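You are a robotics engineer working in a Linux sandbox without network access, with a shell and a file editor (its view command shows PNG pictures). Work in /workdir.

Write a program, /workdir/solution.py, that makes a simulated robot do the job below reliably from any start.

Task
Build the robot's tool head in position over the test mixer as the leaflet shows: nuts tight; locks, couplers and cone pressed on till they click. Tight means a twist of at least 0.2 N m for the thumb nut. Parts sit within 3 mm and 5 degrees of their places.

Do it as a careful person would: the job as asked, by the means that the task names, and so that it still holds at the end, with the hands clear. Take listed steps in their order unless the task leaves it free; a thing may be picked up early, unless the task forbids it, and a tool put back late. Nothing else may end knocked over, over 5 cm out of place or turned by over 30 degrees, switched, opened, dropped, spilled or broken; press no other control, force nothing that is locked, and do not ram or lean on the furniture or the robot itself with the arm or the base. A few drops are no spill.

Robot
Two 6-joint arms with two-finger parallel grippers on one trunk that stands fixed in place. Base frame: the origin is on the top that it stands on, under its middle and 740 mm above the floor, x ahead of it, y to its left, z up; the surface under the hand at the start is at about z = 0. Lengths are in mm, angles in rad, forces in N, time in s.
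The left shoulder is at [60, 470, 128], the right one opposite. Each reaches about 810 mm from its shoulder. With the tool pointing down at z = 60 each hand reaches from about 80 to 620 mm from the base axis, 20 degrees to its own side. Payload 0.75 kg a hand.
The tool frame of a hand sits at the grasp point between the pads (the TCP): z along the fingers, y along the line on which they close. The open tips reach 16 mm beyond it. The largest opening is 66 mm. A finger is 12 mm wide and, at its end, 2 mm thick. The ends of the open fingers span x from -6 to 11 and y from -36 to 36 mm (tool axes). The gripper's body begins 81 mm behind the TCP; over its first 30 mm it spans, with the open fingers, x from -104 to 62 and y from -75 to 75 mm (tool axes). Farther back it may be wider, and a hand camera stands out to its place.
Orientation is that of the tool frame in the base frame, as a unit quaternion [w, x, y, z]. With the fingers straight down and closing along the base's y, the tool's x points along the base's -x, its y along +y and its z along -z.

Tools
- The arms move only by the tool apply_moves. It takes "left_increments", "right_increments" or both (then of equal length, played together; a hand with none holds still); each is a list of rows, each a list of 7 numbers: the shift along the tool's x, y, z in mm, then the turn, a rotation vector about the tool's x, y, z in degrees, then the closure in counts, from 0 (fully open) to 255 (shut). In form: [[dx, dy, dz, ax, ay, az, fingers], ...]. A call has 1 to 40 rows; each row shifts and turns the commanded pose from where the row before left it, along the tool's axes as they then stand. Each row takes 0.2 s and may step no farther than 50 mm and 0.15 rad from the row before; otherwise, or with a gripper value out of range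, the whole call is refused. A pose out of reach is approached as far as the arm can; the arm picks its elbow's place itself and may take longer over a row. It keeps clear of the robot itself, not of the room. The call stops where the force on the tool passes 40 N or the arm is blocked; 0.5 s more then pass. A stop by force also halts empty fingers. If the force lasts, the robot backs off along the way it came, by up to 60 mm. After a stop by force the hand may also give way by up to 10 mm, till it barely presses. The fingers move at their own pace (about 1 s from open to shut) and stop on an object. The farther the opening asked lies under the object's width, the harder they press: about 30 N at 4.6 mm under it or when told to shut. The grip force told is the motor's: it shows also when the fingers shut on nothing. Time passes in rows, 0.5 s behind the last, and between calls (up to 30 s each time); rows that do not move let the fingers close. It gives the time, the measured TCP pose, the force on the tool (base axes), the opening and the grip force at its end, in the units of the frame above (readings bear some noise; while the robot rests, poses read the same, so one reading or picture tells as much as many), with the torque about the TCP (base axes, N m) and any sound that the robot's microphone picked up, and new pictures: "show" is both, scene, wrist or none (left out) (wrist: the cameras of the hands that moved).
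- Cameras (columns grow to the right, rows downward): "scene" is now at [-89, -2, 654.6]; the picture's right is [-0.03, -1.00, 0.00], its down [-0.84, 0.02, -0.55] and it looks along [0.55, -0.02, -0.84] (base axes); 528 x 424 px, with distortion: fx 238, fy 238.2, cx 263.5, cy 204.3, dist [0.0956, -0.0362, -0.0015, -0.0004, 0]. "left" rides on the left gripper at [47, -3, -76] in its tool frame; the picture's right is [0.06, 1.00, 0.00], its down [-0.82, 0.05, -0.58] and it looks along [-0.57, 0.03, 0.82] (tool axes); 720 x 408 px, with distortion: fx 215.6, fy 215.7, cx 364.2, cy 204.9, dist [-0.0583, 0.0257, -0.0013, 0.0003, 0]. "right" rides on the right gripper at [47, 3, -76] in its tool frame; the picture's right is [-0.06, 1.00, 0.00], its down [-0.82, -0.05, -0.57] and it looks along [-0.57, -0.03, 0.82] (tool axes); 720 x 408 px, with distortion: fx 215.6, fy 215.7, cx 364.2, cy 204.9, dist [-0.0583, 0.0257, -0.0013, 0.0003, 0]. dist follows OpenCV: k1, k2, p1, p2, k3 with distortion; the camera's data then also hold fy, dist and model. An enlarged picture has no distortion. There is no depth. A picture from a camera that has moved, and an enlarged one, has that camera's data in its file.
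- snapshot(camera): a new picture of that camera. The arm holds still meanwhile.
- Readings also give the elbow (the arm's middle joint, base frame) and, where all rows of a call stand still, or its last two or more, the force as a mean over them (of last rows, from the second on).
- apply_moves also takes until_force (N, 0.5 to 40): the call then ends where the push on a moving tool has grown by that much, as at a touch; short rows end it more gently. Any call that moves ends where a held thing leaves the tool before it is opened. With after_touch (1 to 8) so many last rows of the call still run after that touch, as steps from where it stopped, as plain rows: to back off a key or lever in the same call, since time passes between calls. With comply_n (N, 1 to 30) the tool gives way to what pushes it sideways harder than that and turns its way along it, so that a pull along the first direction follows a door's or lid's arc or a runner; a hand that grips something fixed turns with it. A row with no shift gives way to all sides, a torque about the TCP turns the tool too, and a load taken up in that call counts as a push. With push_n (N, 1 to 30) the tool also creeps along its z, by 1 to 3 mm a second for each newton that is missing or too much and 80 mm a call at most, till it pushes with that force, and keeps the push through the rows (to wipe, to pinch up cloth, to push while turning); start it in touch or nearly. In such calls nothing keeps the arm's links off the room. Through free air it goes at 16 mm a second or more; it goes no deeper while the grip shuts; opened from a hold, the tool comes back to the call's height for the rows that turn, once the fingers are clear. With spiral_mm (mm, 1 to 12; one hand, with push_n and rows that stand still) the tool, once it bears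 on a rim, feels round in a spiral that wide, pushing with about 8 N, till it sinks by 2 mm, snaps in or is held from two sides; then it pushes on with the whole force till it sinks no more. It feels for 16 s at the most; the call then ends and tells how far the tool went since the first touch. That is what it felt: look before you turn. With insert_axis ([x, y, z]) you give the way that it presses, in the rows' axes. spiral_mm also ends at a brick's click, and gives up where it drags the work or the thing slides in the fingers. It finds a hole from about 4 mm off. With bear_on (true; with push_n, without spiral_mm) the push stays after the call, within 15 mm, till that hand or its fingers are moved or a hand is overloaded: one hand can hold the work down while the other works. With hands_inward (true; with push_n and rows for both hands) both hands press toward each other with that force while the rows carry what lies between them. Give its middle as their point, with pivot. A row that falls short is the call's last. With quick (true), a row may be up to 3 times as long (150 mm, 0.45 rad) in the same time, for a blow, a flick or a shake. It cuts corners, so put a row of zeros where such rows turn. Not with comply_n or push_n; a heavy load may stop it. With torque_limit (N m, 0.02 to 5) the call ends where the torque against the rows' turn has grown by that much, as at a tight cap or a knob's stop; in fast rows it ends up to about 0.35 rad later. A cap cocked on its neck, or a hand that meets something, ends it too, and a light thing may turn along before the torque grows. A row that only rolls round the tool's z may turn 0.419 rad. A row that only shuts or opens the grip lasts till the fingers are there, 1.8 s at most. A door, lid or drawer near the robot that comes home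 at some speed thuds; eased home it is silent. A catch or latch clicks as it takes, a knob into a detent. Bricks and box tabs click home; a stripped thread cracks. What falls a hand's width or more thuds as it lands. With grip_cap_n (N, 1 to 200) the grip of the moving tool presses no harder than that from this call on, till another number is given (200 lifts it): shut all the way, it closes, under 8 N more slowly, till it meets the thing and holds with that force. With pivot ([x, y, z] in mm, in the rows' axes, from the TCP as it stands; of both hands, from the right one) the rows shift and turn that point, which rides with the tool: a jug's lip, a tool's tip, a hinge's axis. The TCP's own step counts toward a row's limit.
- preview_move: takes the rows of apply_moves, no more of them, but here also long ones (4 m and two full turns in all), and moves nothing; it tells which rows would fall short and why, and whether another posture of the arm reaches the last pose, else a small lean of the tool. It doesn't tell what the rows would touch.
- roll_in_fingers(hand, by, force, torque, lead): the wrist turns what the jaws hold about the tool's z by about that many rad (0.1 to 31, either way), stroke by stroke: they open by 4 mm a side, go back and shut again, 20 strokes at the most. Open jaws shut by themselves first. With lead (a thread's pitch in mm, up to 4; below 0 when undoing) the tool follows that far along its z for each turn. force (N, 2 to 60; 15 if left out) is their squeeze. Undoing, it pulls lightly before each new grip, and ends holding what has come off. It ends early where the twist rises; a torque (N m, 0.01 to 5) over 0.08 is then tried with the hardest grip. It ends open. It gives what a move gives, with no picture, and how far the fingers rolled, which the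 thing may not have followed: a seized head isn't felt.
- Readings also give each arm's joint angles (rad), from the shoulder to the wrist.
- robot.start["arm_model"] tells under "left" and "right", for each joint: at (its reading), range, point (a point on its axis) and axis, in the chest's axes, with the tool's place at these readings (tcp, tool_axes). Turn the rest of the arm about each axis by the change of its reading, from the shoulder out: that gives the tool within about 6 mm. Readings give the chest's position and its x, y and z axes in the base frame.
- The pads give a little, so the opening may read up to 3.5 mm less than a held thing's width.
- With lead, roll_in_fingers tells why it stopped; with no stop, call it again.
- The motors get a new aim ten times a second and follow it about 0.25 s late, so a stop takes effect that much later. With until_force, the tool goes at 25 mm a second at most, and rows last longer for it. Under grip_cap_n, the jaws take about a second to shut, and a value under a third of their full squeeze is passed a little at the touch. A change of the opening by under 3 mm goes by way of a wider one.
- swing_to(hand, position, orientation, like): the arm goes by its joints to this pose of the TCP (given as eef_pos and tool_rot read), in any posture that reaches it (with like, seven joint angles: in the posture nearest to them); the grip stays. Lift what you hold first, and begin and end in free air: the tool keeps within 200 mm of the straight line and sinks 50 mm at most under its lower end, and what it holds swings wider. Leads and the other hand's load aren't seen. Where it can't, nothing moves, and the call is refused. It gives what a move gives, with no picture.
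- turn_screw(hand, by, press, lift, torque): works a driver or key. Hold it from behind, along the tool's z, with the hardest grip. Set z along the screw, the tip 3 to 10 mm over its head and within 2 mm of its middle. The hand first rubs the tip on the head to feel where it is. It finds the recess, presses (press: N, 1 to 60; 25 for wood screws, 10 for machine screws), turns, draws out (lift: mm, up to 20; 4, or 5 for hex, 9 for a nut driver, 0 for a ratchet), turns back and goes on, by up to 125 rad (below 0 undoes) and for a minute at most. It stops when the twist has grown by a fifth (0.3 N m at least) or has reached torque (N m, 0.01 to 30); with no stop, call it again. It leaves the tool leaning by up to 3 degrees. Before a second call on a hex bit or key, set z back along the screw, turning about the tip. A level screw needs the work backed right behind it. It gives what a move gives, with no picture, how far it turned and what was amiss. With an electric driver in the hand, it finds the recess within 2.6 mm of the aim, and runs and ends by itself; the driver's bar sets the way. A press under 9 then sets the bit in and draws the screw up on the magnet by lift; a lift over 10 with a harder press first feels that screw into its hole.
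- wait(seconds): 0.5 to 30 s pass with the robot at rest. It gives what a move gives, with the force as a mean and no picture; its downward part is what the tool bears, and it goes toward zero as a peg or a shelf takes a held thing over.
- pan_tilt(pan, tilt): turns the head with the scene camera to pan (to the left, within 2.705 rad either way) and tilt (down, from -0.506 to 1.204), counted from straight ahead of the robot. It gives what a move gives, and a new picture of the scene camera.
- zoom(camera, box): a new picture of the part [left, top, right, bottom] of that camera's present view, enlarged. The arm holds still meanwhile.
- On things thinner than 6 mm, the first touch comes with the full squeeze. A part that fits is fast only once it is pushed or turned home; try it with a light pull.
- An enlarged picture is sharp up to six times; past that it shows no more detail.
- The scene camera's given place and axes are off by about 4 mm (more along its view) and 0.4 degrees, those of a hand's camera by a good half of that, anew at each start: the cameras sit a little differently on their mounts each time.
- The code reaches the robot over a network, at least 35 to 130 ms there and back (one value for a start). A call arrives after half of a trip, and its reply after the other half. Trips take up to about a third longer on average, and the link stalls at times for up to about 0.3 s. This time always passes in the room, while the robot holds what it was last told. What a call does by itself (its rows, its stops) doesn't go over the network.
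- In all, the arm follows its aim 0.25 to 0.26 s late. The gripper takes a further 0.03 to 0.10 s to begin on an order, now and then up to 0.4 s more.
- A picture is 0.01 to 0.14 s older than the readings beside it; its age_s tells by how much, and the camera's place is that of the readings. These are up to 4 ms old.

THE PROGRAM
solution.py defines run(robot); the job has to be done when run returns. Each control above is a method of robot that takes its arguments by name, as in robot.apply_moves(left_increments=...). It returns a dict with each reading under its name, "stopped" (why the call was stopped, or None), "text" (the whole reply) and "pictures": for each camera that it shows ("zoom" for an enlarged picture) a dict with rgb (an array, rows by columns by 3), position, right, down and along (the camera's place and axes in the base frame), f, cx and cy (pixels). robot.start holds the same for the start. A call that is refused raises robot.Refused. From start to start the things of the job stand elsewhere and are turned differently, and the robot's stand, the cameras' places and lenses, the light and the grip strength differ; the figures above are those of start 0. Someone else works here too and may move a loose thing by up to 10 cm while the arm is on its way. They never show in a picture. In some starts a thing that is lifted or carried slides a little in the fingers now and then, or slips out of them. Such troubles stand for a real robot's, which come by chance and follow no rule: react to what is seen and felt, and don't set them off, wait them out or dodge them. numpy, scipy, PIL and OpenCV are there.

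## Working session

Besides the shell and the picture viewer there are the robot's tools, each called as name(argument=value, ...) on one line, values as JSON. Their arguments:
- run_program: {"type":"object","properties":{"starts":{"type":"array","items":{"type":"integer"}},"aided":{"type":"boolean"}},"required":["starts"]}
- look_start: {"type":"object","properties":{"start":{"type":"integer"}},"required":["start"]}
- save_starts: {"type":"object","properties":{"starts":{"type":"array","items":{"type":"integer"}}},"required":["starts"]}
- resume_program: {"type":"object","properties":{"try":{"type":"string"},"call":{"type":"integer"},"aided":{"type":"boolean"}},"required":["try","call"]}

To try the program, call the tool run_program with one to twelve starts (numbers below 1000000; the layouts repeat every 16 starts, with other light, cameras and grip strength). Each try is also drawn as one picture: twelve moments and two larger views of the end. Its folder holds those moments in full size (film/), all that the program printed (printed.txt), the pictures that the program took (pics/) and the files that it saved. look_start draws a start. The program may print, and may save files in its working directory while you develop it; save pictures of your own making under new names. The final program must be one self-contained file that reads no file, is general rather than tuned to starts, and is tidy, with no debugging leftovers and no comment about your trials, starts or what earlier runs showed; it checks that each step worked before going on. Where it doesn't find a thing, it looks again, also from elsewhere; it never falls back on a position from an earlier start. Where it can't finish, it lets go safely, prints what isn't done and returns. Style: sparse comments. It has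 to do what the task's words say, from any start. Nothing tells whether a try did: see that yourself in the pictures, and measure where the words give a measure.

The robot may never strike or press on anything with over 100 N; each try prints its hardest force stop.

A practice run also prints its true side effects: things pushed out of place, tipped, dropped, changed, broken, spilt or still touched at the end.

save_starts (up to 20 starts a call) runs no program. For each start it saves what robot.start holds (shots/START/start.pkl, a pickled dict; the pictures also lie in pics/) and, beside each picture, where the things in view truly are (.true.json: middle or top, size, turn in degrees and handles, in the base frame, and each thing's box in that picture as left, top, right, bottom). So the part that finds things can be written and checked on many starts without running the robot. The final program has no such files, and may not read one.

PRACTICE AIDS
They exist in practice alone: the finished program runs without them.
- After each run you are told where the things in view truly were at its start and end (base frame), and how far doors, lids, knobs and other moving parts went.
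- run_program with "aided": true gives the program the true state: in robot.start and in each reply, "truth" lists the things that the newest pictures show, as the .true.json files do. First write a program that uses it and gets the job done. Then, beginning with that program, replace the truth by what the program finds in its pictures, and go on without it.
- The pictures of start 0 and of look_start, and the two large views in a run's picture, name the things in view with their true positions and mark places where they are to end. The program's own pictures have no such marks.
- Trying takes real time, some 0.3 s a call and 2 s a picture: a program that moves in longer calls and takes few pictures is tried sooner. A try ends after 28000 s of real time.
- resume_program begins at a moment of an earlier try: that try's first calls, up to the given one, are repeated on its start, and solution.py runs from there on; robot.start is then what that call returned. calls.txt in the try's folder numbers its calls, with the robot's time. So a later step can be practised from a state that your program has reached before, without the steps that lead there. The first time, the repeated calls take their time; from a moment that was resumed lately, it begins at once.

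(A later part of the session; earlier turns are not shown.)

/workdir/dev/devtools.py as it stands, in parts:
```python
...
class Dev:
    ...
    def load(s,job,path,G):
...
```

```bash
cd /workdir && cat src/h_hands.py src/i_mount.py
```

```text
from g_table import *  #dev


# ---------------------------------------------------------------- looking and handling

class Hands:
    def __init__(self, robot):
        self.robot, self.table = robot, Table(robot)
        self.arms = [Arm(robot, 'right'), Arm(robot, 'left')]

    def heard(self, sound):
        return sum(arm.sounds.count(sound) for arm in self.arms)

    def park(self, arm):
        if norm(arm.tool[:3, 3] - arm.rest[:3, 3]) > 40:
            self.travel(arm, arm.rest)

    def travel(self, arm, goal):
        if goal is not arm.rest:
            self.park(self.arms[arm is self.arms[0]])
        arm.regain()
        arm.move(*route(arm, self.table.room(), goal), step=30)

    def viewpoint(self, arm, point, swing=0):
        """A pose from which the hand's camera overlooks the point."""
        toward = point[:2] - arm.shoulder[:2]
        yaw = np.degrees(np.arctan2(toward[1], toward[0])) + swing
        room = self.table.room()
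        for back in (30, 70, 110, 150, 190, 230):
            T = pose((*point[:2], max(190, point[2] + 90)), about_z(yaw)) @ pose((-back, 0, 0), DOWN)
            T = raised(T, room.lift(arm.points(T, WIDEST)))
            if arm.slack(T) > 0.15 and norm(T[:2, 3] - arm.shoulder[:2]) > 190:
                return T
        return None

    def overlook(self, point):
        """Takes the nearer hand to where it sees the point."""
        arm = self.arms[int(point[1] > 0)]
        goal = self.viewpoint(arm, point)
        if goal is None:
            return None
        self.travel(arm, goal)
        arm.open_to(WIDEST)
        return arm

    def calibrate(self, arm):
        """Learns how the arm truly stands, from views of the large things."""
        table = self.table
        if not any(arm.find_fingers(opening) for opening in (40, 55, 25)):
            raise Trouble(f"the {arm.side} hand's camera does not make out the fingers")
        arm.open_to(WIDEST)
        large = [t for t in table.things if t.kind.radius > 60 and t is not table.dock and t.kind is not BAR]
        near = min(large, key=lambda t: norm(t.T[:3, 3] - arm.shoulder))
        seen = 0
        for mark, swing in (near, 0), (table.dock, 0), (table.dock, 45), (table.dock, -45), (near, -60), (near, 60):
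            goal = self.viewpoint(arm, mark.middle, swing)
            if goal is not None:
                self.travel(arm, goal)
                pic = arm.picture(cube(mark.middle, np.array([1, 1, 0]) * (mark.kind.radius + (0 if seen else 60))))
                seen += arm.observe(pic, [mark], table.others(mark), None if mark is table.dock else mark,
                                    trusted=mark.kind.radius > 100)
        if seen < 3:
            raise Trouble(f"the {arm.side} hand's camera does not make out the things")
        arm.calibrated = True

    def examine(self, kind, point):
        """Looks at a place from several sides, and notes a part of the kind that is there, however it lies."""
        table, arm, pictures = self.table, self.arms[int(point[1] > 0)], []
        for swing in (-50, 0, 50, 95, 130, -95, -130):
            if len(pictures) < 3 and (goal := self.viewpoint(arm, point, swing)) is not None:
                self.travel(arm, goal)
                arm.open_to(WIDEST)
                pictures.append(arm.picture(cube(point, kind.size + 30)))
        table.loose = [t for t in table.loose if t.kind is not kind or norm(t.middle - point) > 1]
        T = Inspection(kind, point, pictures, table.around(point)).lie() if pictures else None
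        DEV.say('examined', kind.name, point, *(() if T is None else (float(tilt_of(T)), T[:3, 3], T[:3, 2])))  #dev
        if T is not None and all(norm(t.middle - Thing(kind, T).middle) > 10 for t in table.things if t.kind is kind):
            table.loose.append(Thing(kind, T))
            table.map_strangers()

    def search(self):
        """Looks with the hands' cameras for parts that the head's camera does not find, or that may have fallen."""
        table, examined = self.table, []

        def follow_up(top):
            for kind in table.fallen.intersection(table.missing()):
                for p in top.blots(kind, table.things, table.backdrop, lambda p: on_table(p, 660)):
                    if kind in table.missing() and all(k is not kind or norm(p - q) > 25 for k, q in examined):
                        examined.append((kind, p))
                        self.examine(kind, p)

        follow_up(table.overview)
        behind_dock = carry(table.dock.T, [(90, -100, 0), (90, 100, 0)])
        for point in *behind_dock, *(np.array([x, y, 0.0]) for y in (-250, -500, 250, 500, 0) for x in (420, 200)):
            if table.missing() and (arm := self.overlook(point)):
                follow_up(table.add_missing([arm.picture()], point[:2] - 220, point[:2] + 220))
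                table.map_strangers()
        table.fallen.update(table.missing())

    def sight(self, arm, thing, margin):
        pic = arm.picture(cube(thing.middle, np.ptp(np.vstack(thing.solids), axis=0) / 2 + [margin, margin, 0]))
        if not arm.observe(pic, [thing], self.table.others(thing), thing):
            self.table.loose.remove(thing)
            raise Trouble(f'the {thing.kind.name} is not where it was')

    def sight_load(self, arm, pic):
        """Corrects where the part sits in the fingers."""
        load, frame = [(arm.load.kind.shape, arm.part)], arm.tool @ pose(PAD)
        others = [t.placed for t in self.table.assembly]
        snug = Fit(pic, load, others, frame, spread((0.6, 0.4, 0.4), (0.4, 0.7, 0.5)), search=2)
        slid = Fit(pic, load, others, frame, spread((3, 0.4, 4), (0.4, 8, 0.5)), search=10, reach=3)
        fit = slid if slid.score > snug.score + max(0.2, 18 / (slid.count + 1)) and slid.count > 40 else snug
        DEV.log('  slid', slid.score, slid.x * [1, 1, 1, 57.3, 57.3, 57.3], 'snug', snug.score)  #dev
        DEV.fit('held ' + arm.load.kind.name, pic, fit, load, others)  #dev
        if np.abs(fit.x * [1, 1, 1, 57.3, 57.3, 57.3]).max() > 1.5: DEV.say('SLID', fit.score, fit.x * [1, 1, 1, 57.3, 57.3, 57.3])  #dev
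        if fit.score > 0.4:
            arm.held = inv(arm.tool) @ fit.move @ arm.part

    def close_look(self, arm):
        kind = arm.load.kind
        pic = arm.picture(np.vstack([carry(arm.part, kind.corners), cube(carry(arm.part, (0, 0, -15)), 35)]))
        self.sight_load(arm, pic)
        return pic

    def sight_assembly(self, arm, pic, extra):
        things = self.table.assembly
        return arm.observe(pic, things, [*self.table.others(*things), *extra], least=0.35, trusted=0.6)

    def pick(self, thing, way):
        arm, kind, over = way.arm, thing.kind, way.grip.over
        place = inv(thing.T) @ way.start @ way.grip.T
        self.travel(arm, above(arm, thing.T @ place, over + 50))
        arm.grip = way.grip
        arm.open_to(opening_for(way.grip))
        self.sight(arm, thing, 40)
        arm.move(above(arm, thing.T @ place, over + 7), step=15)
        self.sight(arm, thing, 12)
        arm.settle(above(arm, thing.T @ place, over + 7), PAD, 1.5)
        arm.move(thing.T @ place, step=6)
        arm.settle(thing.T @ place, PAD, 1.2, tries=2)
        arm.open_to(0)
        DEV.say('gripped', kind.name, arm.opening)  #dev
        self.table.loose.remove(thing)
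        if not -5 < arm.opening - way.grip.width < 2:
            self.let_go(arm)
            raise Trouble(f'the fingers did not close well on the {kind.name}')
        off = twist_of(pose(-PAD) @ inv(arm.tool) @ thing.T @ place @ pose(PAD)) * [1, 0, 1, 0, 1, 0]
        arm.load, arm.held = thing, pose(PAD) @ twist(off) @ pose(-PAD) @ inv(way.grip.T)
        DEV.log('  off', off * [1, 1, 1, 57.3, 57.3, 57.3])  #dev
        arm.move(above(arm, arm.tool, thing.caught + 6), step=5)
        arm.move(above(arm, arm.tool, 45), step=12)

    @staticmethod
    def let_go(arm):
        arm.relax()
        arm.load = None
        arm.open_to(opening_for(arm.grip))
        arm.go(above(arm, arm.tool, arm.grip.over + 12), step=8)

    def set_down(self, arm, spot):
        self.travel(arm, raised(spot, 16) @ inv(arm.held))
        self.close_look(arm)
        arm.settle(raised(spot, 8) @ inv(arm.held), PAD, 3, tries=1)
        arm.go(raised(spot, -2) @ inv(arm.held), step=4, touching=True)
        self.table.loose.append(Thing(arm.load.kind, pose((*(arm.part - spot)[:2, 3], 0)) @ spot))
        self.let_go(arm)

    def reach_for(self, thing, choices):
        """The arm that best gets at a part with one of these grips, and its pose there."""
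        room = self.table.room(thing)
        best = cheapest(hold(arm, room, thing.kind, thing.T, grip, 10, 1) for arm, grip in product(self.arms, choices))
        if best.cost == np.inf:
            raise Trouble(f'no hand gets at the {thing.kind.name}')
        return best.arm, best.at @ best.grip.T

    def tip_over(self, thing):
        """Pushes a long part that lies on its side over onto its foot."""
        kind, T = thing.kind, thing.T
        toward = -T[:2, 2] if abs(T[2, 2]) < 0.9 else T[:2, 0]
        frame = pose(T[:3, 3], about_z(np.degrees(np.arctan2(toward[1], toward[0]))))
        P = carry(inv(frame) @ T, kind.corners)
        level = P[:, 2].max() - 9
        start = P[P[:, 2] > level, 0].min() - 18, 0, level
        arm, goal = self.reach_for(thing, [
            Grip(inv(T) @ frame @ pose(start, upright(yaw, lean)) @ pose((-4, 0, -16)), 9, 0)
            for yaw in (0, 180) for lean in (0, 15, -15)])
        place = inv(T) @ goal
        self.travel(arm, raised(goal, 50))
        arm.open_to(20)
        self.sight(arm, thing, 40)
        arm.settle(thing.T @ place, PAD, 2, tries=2)
        push = (thing.T[:3, 3] - carry(arm.tool, (4, 0, 16))) * [1, 1, 0]
        push /= norm(push)
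        arm.go(pose(push * (24 + 0.6 * kind.face[0])) @ arm.tool, step=3, touching=True)
        arm.go(raised(arm.tool, 60), step=10)
        thing.T = pose((*(thing.T[:3, 3] + push * kind.face[0] / 2)[:2], 0), about_z(yaw_of(T)))
from h_hands import *  #dev


# ---------------------------------------------------------------- mounting

STROKE, TIGHT, PROOF = 1.4, 0.21, 0.1


def pair(x, y, z):
    return [(x, s * y, z) for s in SIDES]


def height(arm, seat):
    return arm.part[2, 3] - seat[2, 3]


class Fitter(Hands):
    tried_seat = None

    def mount(self, arm, seat):
        """Puts the held part on its seat."""
        kind, clicks = arm.load.kind, self.heard('snap')
        for _ in range(5):
            self.line_up(arm, seat)
            if self.insert(arm, seat):
                break
            self.withdraw(arm, seat)
        else:
            raise Trouble(f'the {kind.name} does not go in')
        if kind.fastens == 'click':
            self.press(arm, seat @ inv(arm.held), clicks)
        self.let_go(arm)
        thing, self.tried_seat = self.inspect(arm, kind, seat), None
        if thing not in self.table.built:
            raise Trouble(f'the {kind.name} did not stay on its seat')
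        thing.fast |= self.heard('snap') > clicks and kind.fastens == 'click'

    def line_up(self, arm, seat):
        """Brings the held part to just over its mate."""
        kind = arm.load.kind
        hover = raised(seat, kind.entry + 20) @ inv(arm.held)
        asides = [(45, 90), (45, -90)] if kind.face[0] > 45 else [(0, 0)]
        views = [pose(hover[:3, :2] @ aside * [1, 1, 0]) @ hover for aside in asides]
        seen = False
        for view in sorted(views, key=lambda T: norm(T[:3, 3] - arm.tool[:3, 3])):
            if arm.overreach(view) < 15:
                self.travel(arm, view)
                pic = arm.picture(None if kind.ways else cube(seat[:3, 3], 70))
                self.sight_load(arm, pic)
                seen |= self.sight_assembly(arm, pic, [(kind.shape, arm.part)])
        if not seen:
            raise Trouble('the dock is not to be seen')
        if arm.slack(seat @ inv(arm.held)) < 0 or self.table.room().blocks(arm.points(seat @ inv(arm.held), kind.width)):
            raise Trouble(f'the {kind.name} has slid too far in the fingers')
        if len(asides) > 1:
            self.travel(arm, raised(seat, kind.entry + 20) @ inv(arm.held))
        self.tried_seat = kind, seat
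        arm.move(raised(seat, kind.entry + 6) @ inv(arm.held), step=8)
        pic = self.close_look(arm)
        if len(asides) == 1:
            self.sight_assembly(arm, pic, [(kind.shape, arm.part)])
        feet = pair(0, 0.4 * kind.face[1] if kind.radius > 40 else 0, 0)
        arm.settle(raised(seat, kind.entry + 4) @ inv(arm.held), carry(arm.held, feet), 0.6)

    def insert(self, arm, seat):
        """Lowers the held part to where it rests, and tells whether it got there."""
        kind = arm.load.kind
        rest, clicks = THREAD if kind.fastens == 'thread' else 0, self.heard('snap')
        near = rest + (4 if kind.fastens == 'click' else 3)
        for force in (10, 14, 17):
            self.lower(arm, seat, rest - 3)
            DEV.say('lowered', kind.name, arm.part[:3, 3] - seat[:3, 3])  #dev
            if height(arm, seat) > near and self.heard('snap') == clicks:
                down = arm.read[:3, :3].T @ (0, 0, -1)
                arm.send([arm.command] * 2, push_n=force, spiral_mm=3, insert_axis=down.tolist())
                arm.restart()
                arm.regain()
                DEV.say('felt', kind.name, arm.part[:3, 3] - seat[:3, 3])  #dev
            self.close_look(arm)
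            DEV.say('stands', arm.part[:3, 3] - seat[:3, 3], float(tilt_of(arm.part)))  #dev
            if height(arm, seat) < near + 0.5 or self.heard('snap') > clicks:
                return True
            if height(arm, seat) > kind.entry - 2.5:
                break
        return False

    @staticmethod
    def lower(arm, seat, end):
        """Lowers the held part in short stages, till it is at that height over its seat or is held up."""
        aim = before = height(arm, seat)
        while True:
            now = height(arm, seat)
            if now < aim + 5 and aim > end:
                aim = max(end, aim - 9)
            elif now < aim + 5 or now > before - 1.5:
                return
            before = now
            if not arm.go(raised(seat, aim) @ inv(arm.held), step=3, touching=True):
                return

    @staticmethod
    def withdraw(arm, seat):
        arm.go(raised(arm.tool, max(4, arm.load.kind.entry + 8 - height(arm, seat))), step=4, touching=True)

    def press(self, arm, goal, clicks):
        """Presses harder and harder on toward the goal, till something clicks."""
        for depth in range(4, 28, 3):
            if self.heard('snap') > clicks or arm.force[2] > 26 or not arm.go(raised(goal, -depth), step=2, touching=True):
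                break
        DEV.say('pressed', self.heard('snap') - clicks, depth, arm.force)  #dev

    def rise_of(self, arm, kind, seat, least=0.5):
        """Where a part stands on or over its seat, or None."""
        pic = arm.picture(cube(carry(seat, (0, 0, kind.height / 2)), max(45, kind.radius + 10) + np.array([0, 0, kind.entry / 2])))
        if not self.sight_assembly(arm, pic, [(kind.shape, seat)]):
            raise Trouble('the dock is not to be seen')
        others = [t.placed for t in self.table.assembly if norm(t.T[:3, 3] - seat[:3, 3]) > 1]
        best = None
        for rise in np.arange(0, kind.entry + 6, 5):
            T = raised(seat, rise)
            fit = Fit(pic, [(kind.shape, T)], others, T, spread((0.8, 0.8, 3), (1.5, 1.5, 1)), search=4)
            if fit.score > (best[0].score + 0.08 if best else least):
                best = fit, T
        if best: DEV.fit('check ' + kind.name, pic, best[0], [(kind.shape, best[1])], others)  #dev
        if best: DEV.say('checked', kind.name, best[0].score, (best[0].move @ best[1])[:3, 3] - seat[:3, 3])  #dev
        return best and best[0].move @ best[1]

    def inspect(self, arm, kind, seat, least=0.5):
        """Notes a part that is on its seat as built, and one that is caught above it as loose."""
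        T = self.rise_of(arm, kind, seat, least)
        if T is None:
            self.table.fallen.add(kind)
            return None
        rise = T[2, 3] - seat[2, 3]
        if rise < 3.2 + (THREAD if kind.fastens else 0):
            self.table.built.append(thing := Thing(kind, seat))
        else:
            self.table.loose.append(thing := Thing(kind, T))
            thing.caught, thing.cov = max(0, kind.entry - rise), spread(1, 1)
        return thing

    def push_home(self, thing):
        """Presses on a part with the fingertips."""
        arm, goal = self.reach_for(thing, pokes(thing.kind))
        clicks = self.heard('snap')
        self.travel(arm, raised(goal, 30))
        self.sight_assembly(arm, arm.picture(cube(thing.middle, 70)), [])
        arm.open_to(0)
        arm.settle(raised(goal, 8), PAD, 1.0)
        self.press(arm, goal, clicks)
        arm.go(raised(goal, 30), step=8)
        arm.open_to(40)
        return self.heard('snap') > clicks

    def screw(self, nut):
        """Runs a nut down and tightens it, in short strokes; tells whether it is tight on its seat."""
        arm, _ = self.reach_for(nut, [Grip(pose((0, 0, 22), DOWN), NUT.width, 0)])
        out = nut.T[:2, 3] - arm.shoulder[:2]
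        axes = upright(np.degrees(np.arctan2(out[1], out[0])), 0)
        over = pose(nut.T[:3, 3] + (0, 0, 40), axes)
        if norm(arm.tool[:3, 3] - over[:3, 3]) > 30:
            self.travel(arm, raised(over, 8))
        arm.open_to(opening_for(NUT))
        place = self.sight_nut(arm, nut, over)
        DEV.truth(arm, nut)  #dev
        nut.borne = 0.0
        for _ in range(45):
            centre = pose((*place[:2], nut.T[2, 3] + 21.5 + nut.thread / 2), axes)
            if (tight := self.stroke(arm, nut, centre)) is not None:
                break
        DEV.truth(arm, nut)  #dev
        rise = self.sight_nut(arm, nut, over)[2] - nut.T[2, 3]
        nut.thread = np.clip(nut.thread, rise - 2.5, max(0, rise - 1))
        return bool(tight) and -2.2 < rise < 2.5

    def sight_nut(self, arm, nut, over):
        arm.move(raised(arm.tool, max(0, over[2, 3] - arm.tool[2, 3])), over, step=8)
        T = self.rise_of(arm, NUT, nut.T)
        if T is None:
            self.table.built.remove(nut)
            raise Trouble('a nut is not on its stud')
        return T[:3, 3]

    @staticmethod
    def stroke(arm, nut, centre):
        """One turn of the wrist with the nut in the fingers.

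        Gives True once the nut bears the twist, False if it binds too early, and None while it goes on turning.
        """
        pivot = PAD * [1.3, 0, 0]
        arm.settle(centre @ pose(R=spin([0, 0, -STROKE / 2])) @ pose(-pivot), pivot + pair(0, 10, 0), 1.0, tries=3)
        arm.open_to(0)
        held, first, going = carry(arm.tool, pivot), arm.q[5], True
        while going and nut.borne < PROOF and (rest := first + STROKE - arm.q[5]) > 0.1:
            before, free = arm.q[5], 2 * np.pi * nut.thread - 1
            if free > 0.2:
                going = arm.roll(min(rest, free), pivot, torque_limit=0.2)
                arm.idle_twists.append(arm.twist)
            else:
                going = arm.roll(0.06 if nut.borne else 0.12, pivot)
                nut.borne += np.clip(arm.twist - np.median(arm.idle_twists) - TIGHT, 0, 0.8 * PROOF)
            nut.thread -= (arm.q[5] - before) / (2 * np.pi)
            going &= abs(arm.opening - NUT.width) < 3 and norm(carry(arm.tool, pivot) - held) < 4
            DEV.say('twist', arm.opening, float(nut.thread), float(arm.q[5]), arm.twist, carry(arm.tool, pivot) - centre[:3, 3])  #dev
        arm.open_to(opening_for(NUT))
        if not going or nut.borne >= PROOF:
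            return bool(going)
        arm.roll(first - arm.q[5], pivot)
        return None
```

```bash
cd /workdir && cat src/j_job.py dev/exp_slip.py dev/replay.py dev/t11.py dev/show.sh dev/span.sh
```

```text
from i_mount import *  #dev


# ---------------------------------------------------------------- the job

# The leaflet's steps: the part, what it goes on, and its seats on that.
STEPS = [
    (VIAL, DOCK, [(0, 0, CUP_FLOOR)]),
    (PLATE, DOCK, [(0, 0, POST_TOP)]),
    (FINGER, PLATE, pair(0, SLOTS, -36)),
    (LOCK, DOCK, pair(0, PINS, POST_TOP + 10)),
    (BODY, PLATE, [(0, 0, 10)]),
    (SENSOR, BODY, pair(*SENSOR_PORTS, 20.4)),
    (COUPLER, BODY, pair(*AIR_PORTS, 26.5)),
    (SLEEVE, PLATE, pair(0, STUDS, 44)),
    (BAR, PLATE, [(0, 0, 64)]),
    (NUT, PLATE, pair(0, STUDS, 72)),
    (CONE, BAR, [(0, 0, 8)]),
]
ATTEMPTS = 7


class Job(Fitter):
    def __init__(self, robot):
        super().__init__(robot)
        self.banned, self.pops = [], 0

    def prepare(self):
        if not self.table.surveyed:
            for arm in self.arms:
                arm.swing(arm.rest)
            self.table.survey()
        for arm in self.arms:
            if not arm.calibrated:
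                self.calibrate(arm)
        self.search()

    def seats(self, parent, places):
        """The seats of a step that are still empty."""
        base = next(t for t in self.table.assembly if t.kind is parent)
        seats = [pose(carry(base.T, p), self.table.dock.T[:3, :3]) for p in places]
        return [T for T in seats if all(norm(t.T[:3, 3] - T[:3, 3]) > 4 for t in self.table.built)]

    def make_room(self, thing):
        """Takes the nearest loose part away from a thing that no hand gets at."""
        table, own = self.table, cKDTree(carry(thing.T, skin(thing.kind.shape))[:, :2])
        gaps = {t: own.query(carry(t.T, skin(t.kind.shape))[:, :2])[0].min()
                for t in table.loose if t is not thing and not t.kind.sunk and not t.toppled}
        for other in sorted((t for t in gaps if gaps[t] < 60), key=gaps.get):
            spots = table.spots(table.room(), other.kind, self.arms)
            for spot in [T for T in spots if own.query(T[:2, 3])[0] > 90 + other.kind.radius][:1]:
                way = table.plan(self.arms, other, spot, self.banned)
                if way.cost < np.inf:
                    DEV.say('make room', other.kind.name, way.end[:3, 3])  #dev
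                    return self.shift(other, way)
        raise Trouble(f'no hand gets at the {thing.kind.name}')

    def shift(self, thing, way):
        """Carries a thing to its seat or to a spot; a way that fails is avoided from then on."""
        self.banned.append(way.start @ way.grip.T)
        self.pick(thing, way)
        self.banned[-1] = way.end @ way.grip.T
        if way.end[2, 3] > 0 and tilt_of(way.end) < 40:
            self.mount(way.arm, way.end)
        else:
            self.set_down(way.arm, way.end)
        self.banned.pop()

    def stand_up(self, thing):
        """Turns a fallen part toward upright, and looks how it then lies."""
        way = self.table.plan_turn(self.arms, thing, self.banned)
        if way.cost < np.inf:
            DEV.say('turn', thing.kind.name, way.arm.side, way.cost, way.end[:3, 3], float(tilt_of(way.end)), 'leans', *(float(180 - tilt_of(T @ way.grip.T)) for T in (way.start, way.end)))  #dev
            self.shift(thing, way)
            thing = self.table.loose[-1]
        elif thing.kind.face[1] > WIDEST:
            self.tip_over(thing)
        else:
            return self.make_room(thing)
        self.examine(thing.kind, thing.middle)

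    def advance(self, kind, seats):
        """Takes one part of the kind to its seat, or nearer to it."""
        things = [t for t in self.table.loose if t.kind is kind]
        if not things:
            raise Trouble(f'no {kind.name} is to be seen')
        if fallen := [t for t in things if t.toppled]:
            return self.stand_up(fallen[0])
        ways = [[self.table.plan(self.arms, t, seat, self.banned) for seat in seats] for t in things]
        order = min(permutations(range(len(seats)), len(things)),
                    key=lambda order: sum(min(row[k].cost, 99) for row, k in zip(ways, order)))
        thing, way = min(((t, row[k]) for t, row, k in zip(things, ways, order)), key=lambda o: o[1].cost)
        if way.cost == np.inf:
            return self.make_room(thing)
        DEV.say('carry', kind.name, way.arm.side, way.cost, thing.T[:3, 3], way.end[:3, 3], 'lean', float(180 - tilt_of(way.grip.T)))  #dev
        self.shift(thing, way)

    def fasten(self):
        """Tightens or presses on what is not fast yet, and presses on again what may have come off."""
        for thing in self.table.built:
            if not thing.fast:
                thing.fast = self.screw(thing) if thing.kind.fastens == 'thread' else self.push_home(thing)
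                if not thing.fast:
                    raise Trouble(f'the {thing.kind.name} is not fast')
        off = self.heard('pop') - self.pops
        for thing in self.table.built:
            if off > 0 and thing.kind.fastens == 'click':
                off -= self.push_home(thing)
        self.pops = self.heard('pop')

    def clear_hand(self, arm):
        """Puts down what the hand holds, and takes it to its resting place."""
        if arm.load:
            kind = arm.load.kind
            if self.tried_seat and norm(arm.part[:2, 3] - self.tried_seat[1][:2, 3]) < 12:
                self.withdraw(arm, self.tried_seat[1])
            self.set_down(arm, self.table.spot_for(arm))
        if norm(arm.tool[:3, 3] - arm.rest[:3, 3]) > 40:
            arm.go(above(arm, arm.tool, np.clip(130 - arm.tool[2, 3], 20, 80)), step=10)
            self.park(arm)

    def recover(self):
        if not self.table.surveyed:
            return
        for arm in self.arms:
            self.clear_hand(arm)
            self.table.fallen.add(arm.lost)
        self.table.survey()
        if self.tried_seat and self.tried_seat[0] in self.table.missing():
            kind, seat = self.tried_seat
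            if arm := self.overlook(carry(seat, (0, 0, kind.height))):
                self.inspect(arm, kind, seat, least=0.66)
        self.tried_seat = None
        if all(arm.calibrated for arm in self.arms):
            self.search()

    def do_step(self, kind, parent, places):
        self.fasten()
        for _ in range(10):
            if not (seats := self.seats(parent, places)):
                return
            self.advance(kind, seats)
            self.fasten()
        raise Trouble(f'the {kind.name} does not get to its seat')

    def persist(self, action, *args):
        """Tries an action again and again, each time with empty hands and after a new look."""
        for attempt in range(ATTEMPTS):
            try:
                if attempt:
                    self.recover()
                return action(*args)
            except (Trouble, self.robot.Refused) as trouble:
                DEV.say('TROUBLE', trouble)  #dev
                if attempt == ATTEMPTS - 1:
                    raise

    def build(self):
        first = DEV.load(self, DEV.resume, globals()) if DEV.resume else None  #dev
        if first is not None: self.prepare = lambda: None  #dev
        self.persist(self.prepare)
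        for step in STEPS:
            if STEPS.index(step) < (first or 0): continue  #dev
            DEV.save(self, STEPS.index(step))  #dev
            if STEPS.index(step) >= DEV.stop: break  #dev
            self.persist(self.do_step, *step)

    def leave(self):
        for arm in self.arms * 2:
            with suppress(Trouble, self.robot.Refused):
                self.clear_hand(arm)

    def undone(self):
        done = [t.kind for t in self.table.built if t.fast]
        return [f'{len(places) - done.count(kind)} {kind.name}' for kind, _, places in STEPS
                if done.count(kind) < len(places)]


def run(robot):
    robot = DEV.start(robot, globals())  #dev
    job = Job(robot)
    try:
        job.build()
    except (Trouble, robot.Refused) as trouble:
        print(f'Stopped because {trouble}. Not mounted or not fast:', ', '.join(job.undone()) or 'nothing')
    job.leave()
_travel, _run, _persist = Hands.travel, run, Job.persist
todo, rng = [], None
def travel(self, arm, goal):
    if arm.load and arm.load.kind in todo:
        todo.remove(arm.load.kind)
        self.park(self.arms[arm is self.arms[0]]); arm.regain()
        poses = route(arm, self.table.room(), goal)
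        k = int(len(poses) * rng.uniform(0.15, 0.6)) + 1
        arm.move(*poses[:k], step=30)
        arm.lost, at, arm.load, arm.counts = arm.load.kind, arm.part[:3, 3], None, 0
        arm.go(*poses[k:k + 4], step=30); arm.open_to(0)
        DEV.say('DROPPED', arm.lost.name, at)
        raise Trouble('test slip')
    _travel(self, arm, goal)
Hands.travel = travel
Fitter.screw = lambda self, nut: True
def persist(self, action, *args):
    try:
        _persist(self, action, *args)
    except (Trouble, self.robot.Refused) as e:
        DEV.say('GAVE UP', e)
        if not args or args[0] in (PLATE, BODY, BAR) or self.gave: raise
        self.gave = 1
        lost = args[0]; miss = self.table.missing
        self.table.missing = lambda: [k for k in miss() if k is not lost]
        self.leave()
Job.persist = persist; Job.gave = 0
_examine = Hands.examine
def examine(self, kind, point):
    _examine(self, kind, point)
    for side in ('left', 'right')[::1 if point[1] > 0 else -1][:1]:
        tr = self.robot.snapshot(camera=side).get('truth') or []
        for t in (tr['things'] if isinstance(tr, dict) else tr):
            if t.get('name') == kind.name and norm(np.array(t['centre'][:2]) - point[:2]) < 80: DEV.say('   truth', t['centre'], t.get('tilt'))
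Hands.examine = examine
def run(robot):
    global rng
    rng = np.random.default_rng(int(abs(robot.start['left_eef_pos'][0]) * 10) + SEED)
    todo.extend(k for k, _, _ in STEPS if rng.random() < (0.25 if k in (PLATE, BODY) else 0.4))
    _run(robot)
"""Replays a run's replies from a saved state on; snapshots in the log are skipped."""
import os; os.environ['OMP_NUM_THREADS']=os.environ['OPENBLAS_NUM_THREADS']='1'
import sys,pickle,time; sys.path[:0]=['/workdir/dev','/workdir/src']
import rec,draw,j_job
from j_job import *
np.set_printoptions(precision=1,suppress=True,linewidth=200)
class End(Exception): pass
class Replay:
    Refused=type('Refused',(Exception,),{})
    def __init__(s,run):
        s.L=rec.load('/workdir/runs/'+run); s.n=0; s.until=1e9
        s.start=dict(s.L[0][2],pictures={c:rec.rgb(p) for c,p in s.L[0][2]['pictures'].items()})
    def __getattr__(s,name):
        def call(**kw):
            s.n+=1
            while s.L[s.n][0]=='snapshot' and name!='snapshot': s.n+=1
            if s.n>s.until or s.L[s.n][0]!=name: raise End(f'{s.n} {name} vs {s.L[s.n][0]}')
            r=s.L[s.n][2]
            return dict(r,pictures={c:rec.rgb(p) if c=='zoom' else p for c,p in r['pictures'].items()})
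        return call
def job_at(run,k):
    r=Replay(run); j=Job(r)
    class Count: n=0
    DEV.robot=Count; DEV.G=vars(j_job); DEV.load(j,f'/workdir/runs/{run}/state_{k}.pkl',vars(j_job)); r.n=Count.n; DEV.robot=None
    return j,r
def picture_at(j,r,n):
    """The picture of call n, with the camera's place by the arm's model of the saved state."""
    name,kw,reply=r.L[n]; pic=Picture(rec.rgb(reply['pictures']['zoom']))
    if kw['camera']=='scene': return pic
    arm=j.arms[kw['camera']=='left']; arm.note_pose(pic.cam@inv(arm.given_mount)); pic.cam=arm.tool@arm.mount
    pic.mask=pic.covered([carry(arm.tool,P[P[:,2]>-62]) for P in fingers(66)],0.012*pic.f)
    return pic
from replay import *
j,r=job_at('035_start6',10)
def say(*a): print(r.n,*a)
DEV.say=say
t=j.table
try: j.do_step(*STEPS[10])
except Trouble as e: print(e)
j.search=lambda: None; t.backdrop=None
j.recover()
cone=Thing(CONE,pose((0,0,0)))
r.until=773
try: Hands.search(j)
except End as e: print(e)
pickle.dump([(x.kind.name,x.T) for x in t.things],open('/tmp/th.pkl','wb'))
cone=[x for x in t.loose if x.kind is CONE][0]; room=t.room(cone)
print(cone.T)
for arm,g in product(j.arms[:1],side_grips(CONE,cone.T)):
    W=cone.T@g.T; P=arm.points(W,opening_for(g))
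    print(round(180-tilt_of(W)),W[:3,2],'post',round(posture_cost(arm,W),1),'roomy',room.roominess(P),'cost',hold(arm,room,CONE,cone.T,g,40,0.05).cost, 'under',room.under(0,P[P[:,2]<30]).max())
cv2.imwrite('/workdir/m.png',np.uint8(np.clip(room.maps[0]*3,0,255))[::-1,::-1])
g=next(side_grips(CONE,cone.T)); W=cone.T@g.T; P=j.arms[0].points(W,opening_for(g))
bad=P[room.under(0,P)+np.minimum(2,0.25*(P[:,2]-P[:,2].min()))-0.5>P[:,2]]; print(len(bad),bad[:5],room.under(0,bad[:5]),P[:,2].min(),W)
#!/bin/bash
# show.sh RUN [pattern] : condensed dev log
grep -E "${2:-##|REPLY}" /workdir/runs/$1/dev.txt | grep -v '## found\|STATE' | sed 's/  */ /g; s/\[ /[/g; s/ \]/]/g; s/## //; s/; the commanded pose is now the measured one//' | cut -c1-${3:-260}
#!/bin/bash
# span.sh RUN FROM TO [regex] [width]
sed 's/  */ /g; s/\[ /[/g; s/ \]/]/g; s/; the commanded pose is now the measured one//; s/ dq \[.*lead \[[^]]*\]//' /workdir/runs/$1/dev.txt | awk -F'[][]' -v a=$2 -v b=$3 '$2>=a && $2<=b' | grep -E "${4:-.}" | cut -c1-${5:-170}
```

```bash
cd /workdir && dev/span.sh 036_start7 540 600 '##|REPLY' 220 | head -50; echo; dev/span.sh 036_start10 360 400 '##|REPLY' 200 | head -30
```

```text
[540] ## stands [0. 0.7 -0.7] 0.17
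[544] ## checked flange bar 0.85 [-0.1 1.1 -1.3]
[544] ## NOSAVE Can't get local object 'persist.<locals>.<lambda>'
[544] ## STATE 9 call 544
[544] ## carry thumb nut right 0.77 [355.5 -553.5 -0.] [289. -50.3 166.] lean 0.00
[552] ## gripped thumb nut 25.50
[556] REPLY heard: thud
[557] ## DROPPED thumb nut [334.4 -382.3 109.]
[557] ## TROUBLE test slip
[564] ## found changer cone [383.4 -430.1 -0.] 0.00
[571] ## examined thumb nut [339.2 -400.2 12.5] 90.00 [330.3 -382.9 32.9] [-0.9 -0.5 -0.]
[572] ## truth [325.0, -389.0, 34.0] 90
[572] ## turn thumb nut right 6.29 [141.8 -150. 12.9] 90.00 leans 20.00 20.00
[580] ## gripped thumb nut 26.10
[583] REPLY stopped in row 17 (right hand): the force on the tool passed its limit at 42 N (the readings are from after the stop)
[583] ## TROUBLE the right arm was held up: stopped in row 17 (right hand): the force on the tool passed its limit at 42 N (the readings are from after the stop)
[598] ## found changer cone [383.3 -430. 0.] 0.00
[598] ## turn thumb nut right 1.53 [135. -175. 0.] 0.00 leans 50.00 40.00

[363] ## checked finger sensor 0.84 [0.4 -0.6 0.4]
[363] ## STATE 6 call 363
[363] ## carry air coupler right 0.51 [324.1 -400.4 12.] [265.9 -77.3 130.5] lean 0.00
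[369] ## gripped air coupler 11.90
[374] ## DROPPED air coupler [237.4 -356.1 98.9]
[374] ## TROUBLE test slip
[381] ## found flange bar [457.5 131.9 0.] -16.63
[381] ## found changer cone [425.2 -403.2 -0.] 0.00
[381] ## found thumb nut [193.2 -484.6 -0.] -0.00
[381] ## found thumb nut [351.8 -480.2 -0.] -0.00
[381] ## found spacer sleeve [437.2 233.4 -0.] 0.00
[381] ## found spacer sleeve [188.5 338.7 -0.] -0.00
```

```bash
cd /workdir && cat dev/devtools.py; ls runs/036_start7 runs/036_start7/pics | head -50
```

```text
"""Development-only logging for the program."""
import os, time, re, numpy as np, cv2, draw
class Dev:
    def __init__(s): s.n=0; s.f=None; s.robot=None; s.t0=time.time(); s.c0=time.process_time()
    def log(s,*a):
        if s.robot is None: return
        if s.f is None: s.f=open('dev.txt','w'); os.makedirs('fits',exist_ok=True)
        with np.printoptions(precision=1,suppress=True,linewidth=220):
            print(f'[{s.robot.n}]',*[f'{x:.2f}' if isinstance(x,float) else x for x in a],file=s.f,flush=True)
    def say(s,*a): s.log('##',*a)
    def reply(s,arm,r):
        ls=[l for l in r['text'].split('\n') if l and not re.match(r'(left|right)_|clock|chest|head|picture|(left|right) joints allow|stops so far',l)]
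        if ls: s.log('  REPLY',' / '.join(ls)[:500])
    def went(s,arm,goal,lead,q):
        if s.robot is None: return
        turn_of,inv,carry=(s.G[k] for k in ('turn_of','inv','carry'))
        s.log('  went',arm.side[0],goal[:3,3],'miss',carry(arm.tool,(3,0,12))-carry(goal,(3,0,12)),np.degrees(turn_of(arm.tool@inv(goal))),'dq',(arm.q-q)*1e3,'lead',lead*1e3,'F',np.array(arm.reply[arm.side+'_wrist_force']),'w',arm.opening)
    def fit(s,name,pic,fit,things,others):
        if s.robot is None: return
        s.n+=1; k=[1,1,1,57.3,57.3,57.3]
        s.log(f'  fit#{s.n}',name,fit.score,fit.count,'x',fit.x*k,'sd',np.sqrt(np.abs(np.diag(fit.cov)))*k)
        im=draw.overlay(pic,[([(sh,fit.move@T) for sh,T in things],others)],1)
        cv2.imwrite(f'fits/{s.n:03d}.jpg',im[...,::-1],[1,80])
        import pickle
        pickle.dump(dict(name=name,call=s.robot.n,cam=pic.cam,f=pic.f,c=pic.c,mask=cv2.imencode('.png',pic.mask.astype(np.uint8))[1],things=things,others=others,move=fit.move,frame=fit.frame,prior=np.linalg.inv(fit.stiffness),score=fit.score,cov=fit.cov),open(f'fits/{s.n:03d}.pkl','wb'))
    def truth(s,arm,thing):
        if s.robot is None or not s.G.get('TRUTH'): return
        r=s.robot.snapshot(camera=arm.side)
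        tr=r.get('truth') or []
        for t in (tr['things'] if isinstance(tr,dict) else tr):
            if t.get('name')==thing.kind.name and abs(t['centre'][1]-thing.T[1,3])<20 and t['centre'][2]>100: s.say('   truth',t['centre'],t['yaw'],t.get('tilt'))
    def save(s,job,k):
        import pickle
        d=dict(k=k,call=s.robot.n,table={a:b for a,b in job.table.__dict__.items() if a not in('robot','head','strangers','gazes','backdrop')},
               arms=[{a:b for a,b in arm.__dict__.items() if a not in('robot','camera')} for arm in job.arms],
               strangers=cv2.imencode('.png',np.uint16(np.vstack(job.table.strangers)))[1])
        import __main__,sys
        ts=job.table.things
        class P(pickle.Pickler):
            def persistent_id(self,o):
                n=type(o).__name__
                if n=='Kind': return ('K',o.name)
                if n=='Grip': return ('G',tuple(o))
                if n=='TopView':
                    import zlib
                    return ('V',zlib.compress(pickle.dumps({a:(b.astype(np.float16) if a=='colour' else b) for a,b in o.__dict__.items() if a not in('tone','blurred','rgb')}),1))
                if n=='Thing': return ('T',id(o),o.kind.name,{a:b for a,b in o.__dict__.items() if a!='kind'})
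        try:
            with open(f'state_{k}.pkl','wb') as f: P(f).dump(d)
        except Exception as e: s.say('NOSAVE',e)
        s.say('STATE',k,'call',s.robot.n)
    def load(s,job,path,G):
        import pickle
        kinds={v.name:v for v in G.values() if type(v).__name__=='Kind'}; made={}
        class U(pickle.Unpickler):
            def persistent_load(self,p):
                if p[0]=='K': return kinds[p[1]]
                if p[0]=='G': return G['Grip'](*p[1])
                if p[0]=='V':
                    import zlib
                    v=G['TopView'].__new__(G['TopView']); v.__dict__.update(pickle.loads(zlib.decompress(p[1]))); v.colour=v.colour.astype(np.float32); return v
                if p[1] not in made: made[p[1]]=t=G['Thing'](kinds[p[2]],np.eye(4)); t.fast=True; t.__dict__.update(p[3])
                return made[p[1]]
        d=U(open(path,'rb')).load()
        job.table.__dict__.update(d['table']); job.table.strangers=np.split(np.float32(cv2.imdecode(d['strangers'],-1)),4)
        u=job.table.strangers[1]; _,lab,st,_=cv2.connectedComponentsWithStats(np.uint8(u>0)); job.table.backdrop=u*(st[lab,4]>20000)
        for arm,a in zip(job.arms,d['arms']): arm.__dict__.update(a); arm.calibrated=True
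        job.pops=job.heard('pop')
        if s.robot: s.robot.n=d['call']
        return d['k']
    def start(s,robot,G):
        import rec,pickle
        s.G=G
        s.resume=G.get('RESUME'); s.stop=G.get('STOP',99)
        if s.resume:
            first=rec.load(os.path.dirname(s.resume))[0][2]
            s.robot=rec.Rec(robot,dict(first,pictures={c:dict(p,rgb=np.zeros((424,528,3) if c=='scene' else (408,720,3),np.uint8)) for c,p in first['pictures'].items()}))
        else: s.robot=rec.Rec(robot)
        return s.robot
DEV=Dev()
runs/036_start7:
calls.txt
dev.txt
film
film.png
fits
log.pkl
pics
printed.txt
solution.py
state_0.pkl
state_1.pkl
state_10.pkl
state_2.pkl
state_3.pkl
state_4.pkl
state_5.pkl
state_6.pkl
state_7.pkl
state_8.pkl
state_9.pkl

runs/036_start7/pics:
000_left.json
000_left.png
000_right.json
000_right.png
000_scene.json
000_scene.png
003_scene.json
003_scene.png
004_zoom.json
004_zoom.png
005_zoom.json
005_zoom.png
006_zoom.json
006_zoom.png
007_zoom.json
007_zoom.png
010_zoom.json
010_zoom.png
014_zoom.json
014_zoom.png
016_zoom.json
016_zoom.png
019_zoom.json
019_zoom.png
022_zoom.json
022_zoom.png
024_zoom.json
```

```bash
cd /workdir && dev/span.sh 036_start7 570 600 . 220 | grep -v "cand\|lie\|leaning" | head -40; ls runs/036_start7/pics | tail -60 | grep png | tr '\n' ' '; dev/span.sh 036_start10 382 500 '##|REPLY' 200 | grep -v found | head -30; tail -20 runs/036_start7/printed.txt
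```

```text
[570] went r [326.1 -427.2 190.] miss [-0. 1.5 -0.3] [0.2 -0.1 -0.3] F [-9.4 -0.7 -4.1] w 66.10
[571] ## examined thumb nut [339.2 -400.2 12.5] 90.00 [330.3 -382.9 32.9] [-0.9 -0.5 -0.]
[572] ## truth [325.0, -389.0, 34.0] 90
[572] ## turn thumb nut right 6.29 [141.8 -150. 12.9] 90.00 leans 20.00 20.00
[573] went r [321.4 -388.1 114.2] miss [0.7 -1. -0.] [-0.2 0.2 -0.] F [-0.1 -0.1 6.2] w 66.10
[575] fit#145 thumb nut 0.77 162 x [0.4 -0.3 0.1 0. -0. -0.1] sd [0.2 0.1 0.4 0.2 0.2 0.4]
[576] went r [321.7 -388.4 71.2] miss [0.2 -1.4 0.1] [-0.3 0.2 -0.2] F [-0.1 0.7 7.5] w 36.80
[577] fit#146 thumb nut 0.72 281 x [0.1 0.3 -0. 0. -0. 0.1] sd [0.2 0.1 0.3 0.2 0.2 0.5]
[578] went r [321.8 -388.2 71.2] miss [-0.7 -0.1 -0.7] [-0.2 0.1 -0.1] F [0.2 0.2 4.9] w 36.80
[579] went r [321.8 -388.2 45.3] miss [-0.1 0.1 0.3] [0.1 0.1 0.2] F [0.6 1.6 7.1] w 36.80
[580] ## gripped thumb nut 26.10
[580] off [-0.1 -0. 0.2 0. -0.1 -0.]
[581] went r [321.7 -388.2 51.4] miss [-0. 0. -0.2] [-0.2 -0. 0.3] F [2. 1.7 -10.2] w 26.10
[582] went r [321.7 -388.2 96.1] miss [0.3 0.9 -0.3] [0.1 -0.3 0.2] F [3. 0. -8.8] w 26.10
[583] REPLY stopped in row 17 (right hand): the force on the tool passed its limit at 42 N (the readings are from after the stop)
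[583] ## TROUBLE the right arm was held up: stopped in row 17 (right hand): the force on the tool passed its limit at 42 N (the readings are from after the stop)
[585] went r [131.4 -150. 41.4] miss [-0.2 -1.1 -2.4] [-0.2 0.2 0.1] F [0.6 -9.2 2.1] w 26.10
[586] slid 0.74 [-0.7 -0.1 0.1 0. -0.5 0.] snug 0.74
[586] fit#147 held thumb nut 0.74 173 x [-0.6 -0.1 -0.1 0. -0.2 0.] sd [0.2 0.1 0.3 0.4 0.4 0.4]
[587] went r [131. -149.9 33.1] miss [-0.1 -2.4 -1.9] [-0.4 -0. 0.2] F [0.7 0.9 4.5] w 26.10
[588] went r [131. -149.9 23.1] miss [0.3 -1.5 1.5] [-0.2 -0. 0.1] F [-2.5 -1.4 13.2] w 26.10
[591] went r [131.2 -151.2 55.1] miss [-1. 0.9 -0.8] [0.1 0.6 0.] F [0.4 1.7 -7.] w 37.20
[592] went r [130.3 -150.3 130.] miss [-0.7 0.3 -1.5] [-0.1 0.3 -0.] F [1.6 0.5 -8.4] w 37.20
[593] went r [270. -560. 290.] miss [-0.5 0.2 -0.4] [0.1 0. 0.1] F [-6.9 4.5 -6.7] w 37.20
[598] ## found changer cone [383.3 -430. 0.] 0.00
[598] ## turn thumb nut right 1.53 [135. -175. 0.] 0.00 leans 50.00 40.00
[599] went r [125.8 -151.5 93.5] miss [-0.4 -1.2 -2.3] [-0.7 0.5 -0.1] F [-1.6 1.4 4.2] w 37.20
[600] fit#148 thumb nut 0.74 140 x [1.1 -2.7 -0.5 -0. 0.1 0.2] sd [0.3 0.1 0.3 0.2 0.2 0.5]
671_right.png 675_zoom.png 677_zoom.png 683_zoom.png 685_zoom.png 691_zoom.png 695_zoom.png 697_zoom.png 699_zoom.png 705_zoom.png 707_zoom.png 714_zoom.png 718_zoom.png 722_zoom.png 724_zoom.png 734_scene.png 735_zoom.png 736_zoom.png 737_zoom.png 738_zoom.png 741_zoom.png 743_zoom.png 745_zoom.png 746_right.png 749_zoom.png 751_zoom.png 757_zoom.png 759_zoom.png 766_zoom.png 770_zoom.png [406] ## carry air coupler right 0.55 [264.3 -400.7 12.] [265.9 -77.3 130.5] lean 10.00
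[413] ## gripped air coupler 11.90
[426] REPLY heard: snap
[426] ## lowered air coupler [0.4 0.3 0.9]
[427] ## stands [0.5 0.6 0.5] 0.72
[427] ## pressed 1 4 [2. 6.2 17.9]
[431] ## checked air coupler 0.87 [0.5 0.1 -0.6]
[431] ## TROUBLE no air coupler is to be seen
[463] ## TROUBLE no air coupler is to be seen
[494] ## TROUBLE no air coupler is to be seen
[494] ## GAVE UP no air coupler is to be seen
[496] ## NOSAVE Can't get local object 'persist.<locals>.<lambda>'
[496] ## STATE 7 call 496
[496] ## carry spacer sleeve left 2.83 [437.3 233.5 -0.] [287.3 -49.2 138.] lean 20.00
```

```bash
cd /workdir/dev && cat > t15.py <<'E'
from replay import *
L=rec.load('/workdir/runs/036_start7')
for n in range(582,586):
    name,kw,r=L[n]
    print(n,name,{k:(len(v) if k.endswith('increments') else v) for k,v in kw.items()})
    print(r['text'][:900])
name,kw,r=L[583]
print(np.array(kw['right_increments']))
E
python3 t15.py; grep -n "^58[0-6]" ../runs/036_start7/calls.txt | cut -c1-150; ls ../runs/036_start7/film
```

```text
582 apply_moves {'right_increments': 5}
clock: 1116.0
left_eef_pos: [275.9, 561.2, 293.8]
left_tool_rot: [0.016, -0.014, 1.0, -0.016]
left_wrist_force: [0.5, 0.6, -0.6]
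left_wrist_torque: [0.01, 0.03, -0.01]
left_gripper_width: 29.0
left_finger_force: 0.0
left_joint angles: [-0.436, -0.398, 0.0, 1.747, 0.042, 1.777, -0.398]
left_elbow: [5.4, 445.8, 428.2]
right_eef_pos: [322.2, -390.3, 94.8]
right_tool_rot: [0.171, -0.274, 0.946, 0.017]
right_wrist_force: [3.0, 0.0, -8.8]
right_wrist_torque: [0.15, -0.35, -0.01]
right_gripper_width: 26.1
right_finger_force: 20.8
right_joint angles: [0.267, -0.377, 0.0, 2.457, 0.059, 0.717, -0.335]
right_elbow: [7.7, -484.7, 428.4]
right joints allow a turn about the tool's z of: [3.316, -2.618]
chest position: [0.0, -0.0, 127.9]
chest axes: [[1.0, 0.0, 0.0], [0.0, 1.0, 0.0], [0.0, 0.0, 1.0]]
head pan, tilt: [-0.08, 0.949]
583 apply_moves {'right_increments': 33}
clock: 1120.1
left_eef_pos: [275.9, 561.2, 293.8]
left_tool_rot: [0.016, -0.014, 1.0, -0.016]
left_wrist_force: [0.2, 0.0, 0.8]
left_wrist_torque: [-0.01, 0.03, 0.0]
left_gripper_width: 29.0
left_finger_force: 0.0
left_joint angles: [-0.436, -0.398, 0.0, 1.747, 0.042, 1.777, -0.398]
left_elbow: [5.4, 445.8, 428.2]
right_eef_pos: [244.6, -283.1, 72.5]
right_tool_rot: [0.122, -0.137, 0.983, -0.026]
right_wrist_force: [6.0, 9.2, -2.3]
right_wrist_torque: [-0.01, 0.05, -0.08]
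right_gripper_width: 26.1
right_finger_force: 20.9
right_joint angles: [0.953, -0.246, 0.0, 2.409, -0.279, 0.866, 0.845]
right_elbow: [48.7, -481.7, 435.9]
right joints allow a turn about the tool's z of: [2.094, -3.84]
chest position: [0.0, -0.0, 127.9]
chest axes: [[1.0, 0.0, 0.0], [0.0, 1.0, 0.0], [0.0, 0.0, 1.0]]
head pan, tilt: [-0.08, 0.949]
stops so far: 1, the hardest at 42 N
stopped in row 17 (right hand): the 
584 swing_to {'hand': 'right', 'position': [245.8, -281.2, 75.6], 'orientation': [0.125, -0.137, 0.982, -0.02]}
clock: 1121.5
left_eef_pos: [275.9, 561.2, 293.8]
left_tool_rot: [0.016, -0.014, 1.0, -0.016]
left_wrist_force: [-0.1, 0.8, 0.4]
left_wrist_torque: [0.0, 0.0, 0.02]
left_gripper_width: 29.0
left_finger_force: 0.0
left_joint angles: [-0.436, -0.398, 0.0, 1.747, 0.042, 1.777, -0.398]
left_elbow: [5.4, 445.8, 428.2]
right_eef_pos: [245.1, -283.7, 72.0]
right_tool_rot: [0.122, -0.136, 0.983, -0.026]
right_wrist_force: [0.9, 2.5, 1.0]
right_wrist_torque: [-0.29, 0.11, -0.03]
right_gripper_width: 26.1
right_finger_force: 21.4
right_joint angles: [0.949, -0.246, 0.0, 2.41, -0.279, 0.866, 0.843]
right_elbow: [48.7, -481.7, 435.9]
chest position: [0.0, -0.0, 127.9]
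chest axes: [[1.0, 0.0, 0.0], [0.0, 1.0, 0.0], [0.0, 0.0, 1.0]]
head pan, tilt: [-0.08, 0.949]
stops so far: 1, the hardest at 42 N
585 apply_moves {'right_increments': 18}
clock: 1125.7
left_eef_pos: [275.9, 561.2, 293.8]
left_tool_rot: [0.016, -0.014, 1.0, -0.016]
left_wrist_force: [0.0, 0.6, -0.9]
left_mean force: [-0.03, -0.06, -0.15]
left_wrist_torque: [-0.02, 0.0, 0.0]
left_gripper_width: 29.0
left_finger_force: 0.0
left_joint angles: [-0.436, -0.398, 0.0, 1.747, 0.042, 1.777, -0.398]
left_elbow: [5.4, 445.8, 428.2]
right_eef_pos: [131.0, -143.0, 38.8]
right_tool_rot: [0.198, -0.021, 0.98, 0.005]
right_wrist_force: [0.6, -9.2, 2.1]
right_mean force: [0.43, -9.86, 1.94]
right_wrist_torque: [-0.32, -0.04, -0.17]
right_gripper_width: 26.1
right_finger_force: 20.5
right_joint angles: [1.592, 0.122, 0.0, 2.157, -0.511, 0.918, 1.874]
right_elbow: [59.1, -376.1, 417.5]
right joints allow a turn about the tool's z of: [1.047, -4.887]
chest position: [0.0, -0.0, 127.9]
chest axes: [[1.0, 0.0, 0.0], [0.0, 1.0, 0.0], [0.0, 0.0, 1.0]]
head pan, tilt: [-0.08, 0.94
[[ -0.4   0.1   0.4  -0.   -0.2  -0.1 255. ]
 [  0.    0.    0.    0.   -0.   -0.  255. ]
 [  0.4  11.6  -1.3  -0.4   0.8   1.1 255. ]
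 [ 10.2  13.    6.5  -0.6   2.4   1.2 255. ]
 [  3.7  11.3   4.9  -0.2   1.8   1.1 255. ]
 [  1.9  11.1   1.1   0.    0.8   1.1 255. ]
 [  1.2  11.2   0.6   0.1   0.6   1.1 255. ]
 [ -4.3  11.7  -2.3   0.1  -0.2   1.1 255. ]
 [  2.6  11.5   1.1   0.2   0.6   1.1 255. ]
 [  2.8  11.5   1.1   0.3   0.5   1.1 255. ]
 [  3.   11.5   1.1   0.4   0.4   1.1 255. ]
 [  3.3  11.5   1.    0.4   0.3   1.1 255. ]
 [  3.5  11.4   1.    0.5   0.2   1.1 255. ]
 [  3.8  11.5   0.8   0.5   0.1   1.1 255. ]
 [  4.1  11.3   0.8   0.5   0.    1.1 255. ]
 [  4.3  11.3   0.6   0.5  -0.1   1.1 255. ]
 [  4.1  11.1  -1.4   0.5  -0.2   1.1 255. ]
 [  4.3  11.   -1.5   0.5  -0.3   1.1 255. ]
 [  4.5  10.9  -1.7   0.5  -0.4   1.1 255. ]
 [  4.8  10.8  -1.7   0.4  -0.5   1.1 255. ]
 [  5.1  10.7  -1.9   0.3  -0.6   1.1 255. ]
 [  5.2  10.5  -2.    0.3  -0.7   1.1 255. ]
 [  5.8  10.5  -1.1   0.2  -0.8   1.1 255. ]
 [  0.   -0.   -0.   -0.   -0.   -0.  255. ]
 [ 12.3   9.   14.4   0.2  -0.6   0.8 255. ]
 [  4.9  12.3  -2.3  -0.2  -1.    1.3 255. ]
 [  6.7  10.1  -0.5  -0.1  -0.9   1.1 255. ]
 [  7.    9.9  -0.6  -0.2  -1.    1.2 255. ]
 [  7.1   9.7  -0.7  -0.4  -1.    1.2 255. ]
 [  8.5  10.5   1.1  -0.8  -0.9   1.2 255. ]
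 [ -0.   -0.   -0.   -0.    0.    0.  255. ]
 [ -0.   -0.   -0.   -0.    0.    0.  255. ]
 [ -0.   -0.   -0.   -0.    0.    0.  255. ]]
580:580 1113.3 s apply_moves
581:581 1114.5 s apply_moves
582:582 1116.0 s apply_moves
583:583 1120.1 s apply_moves
584:584 1121.5 s swing_to
585:585 1125.7 s apply_moves
586:586 1125.8 s zoom
00_0s.png
01_60s.png
02_109s.png
03_165s.png
04_289s.png
05_389s.png
06_587s.png
07_762s.png
08_912s.png
09_1071s.png
10_1206s.png
11_1366s.png
```

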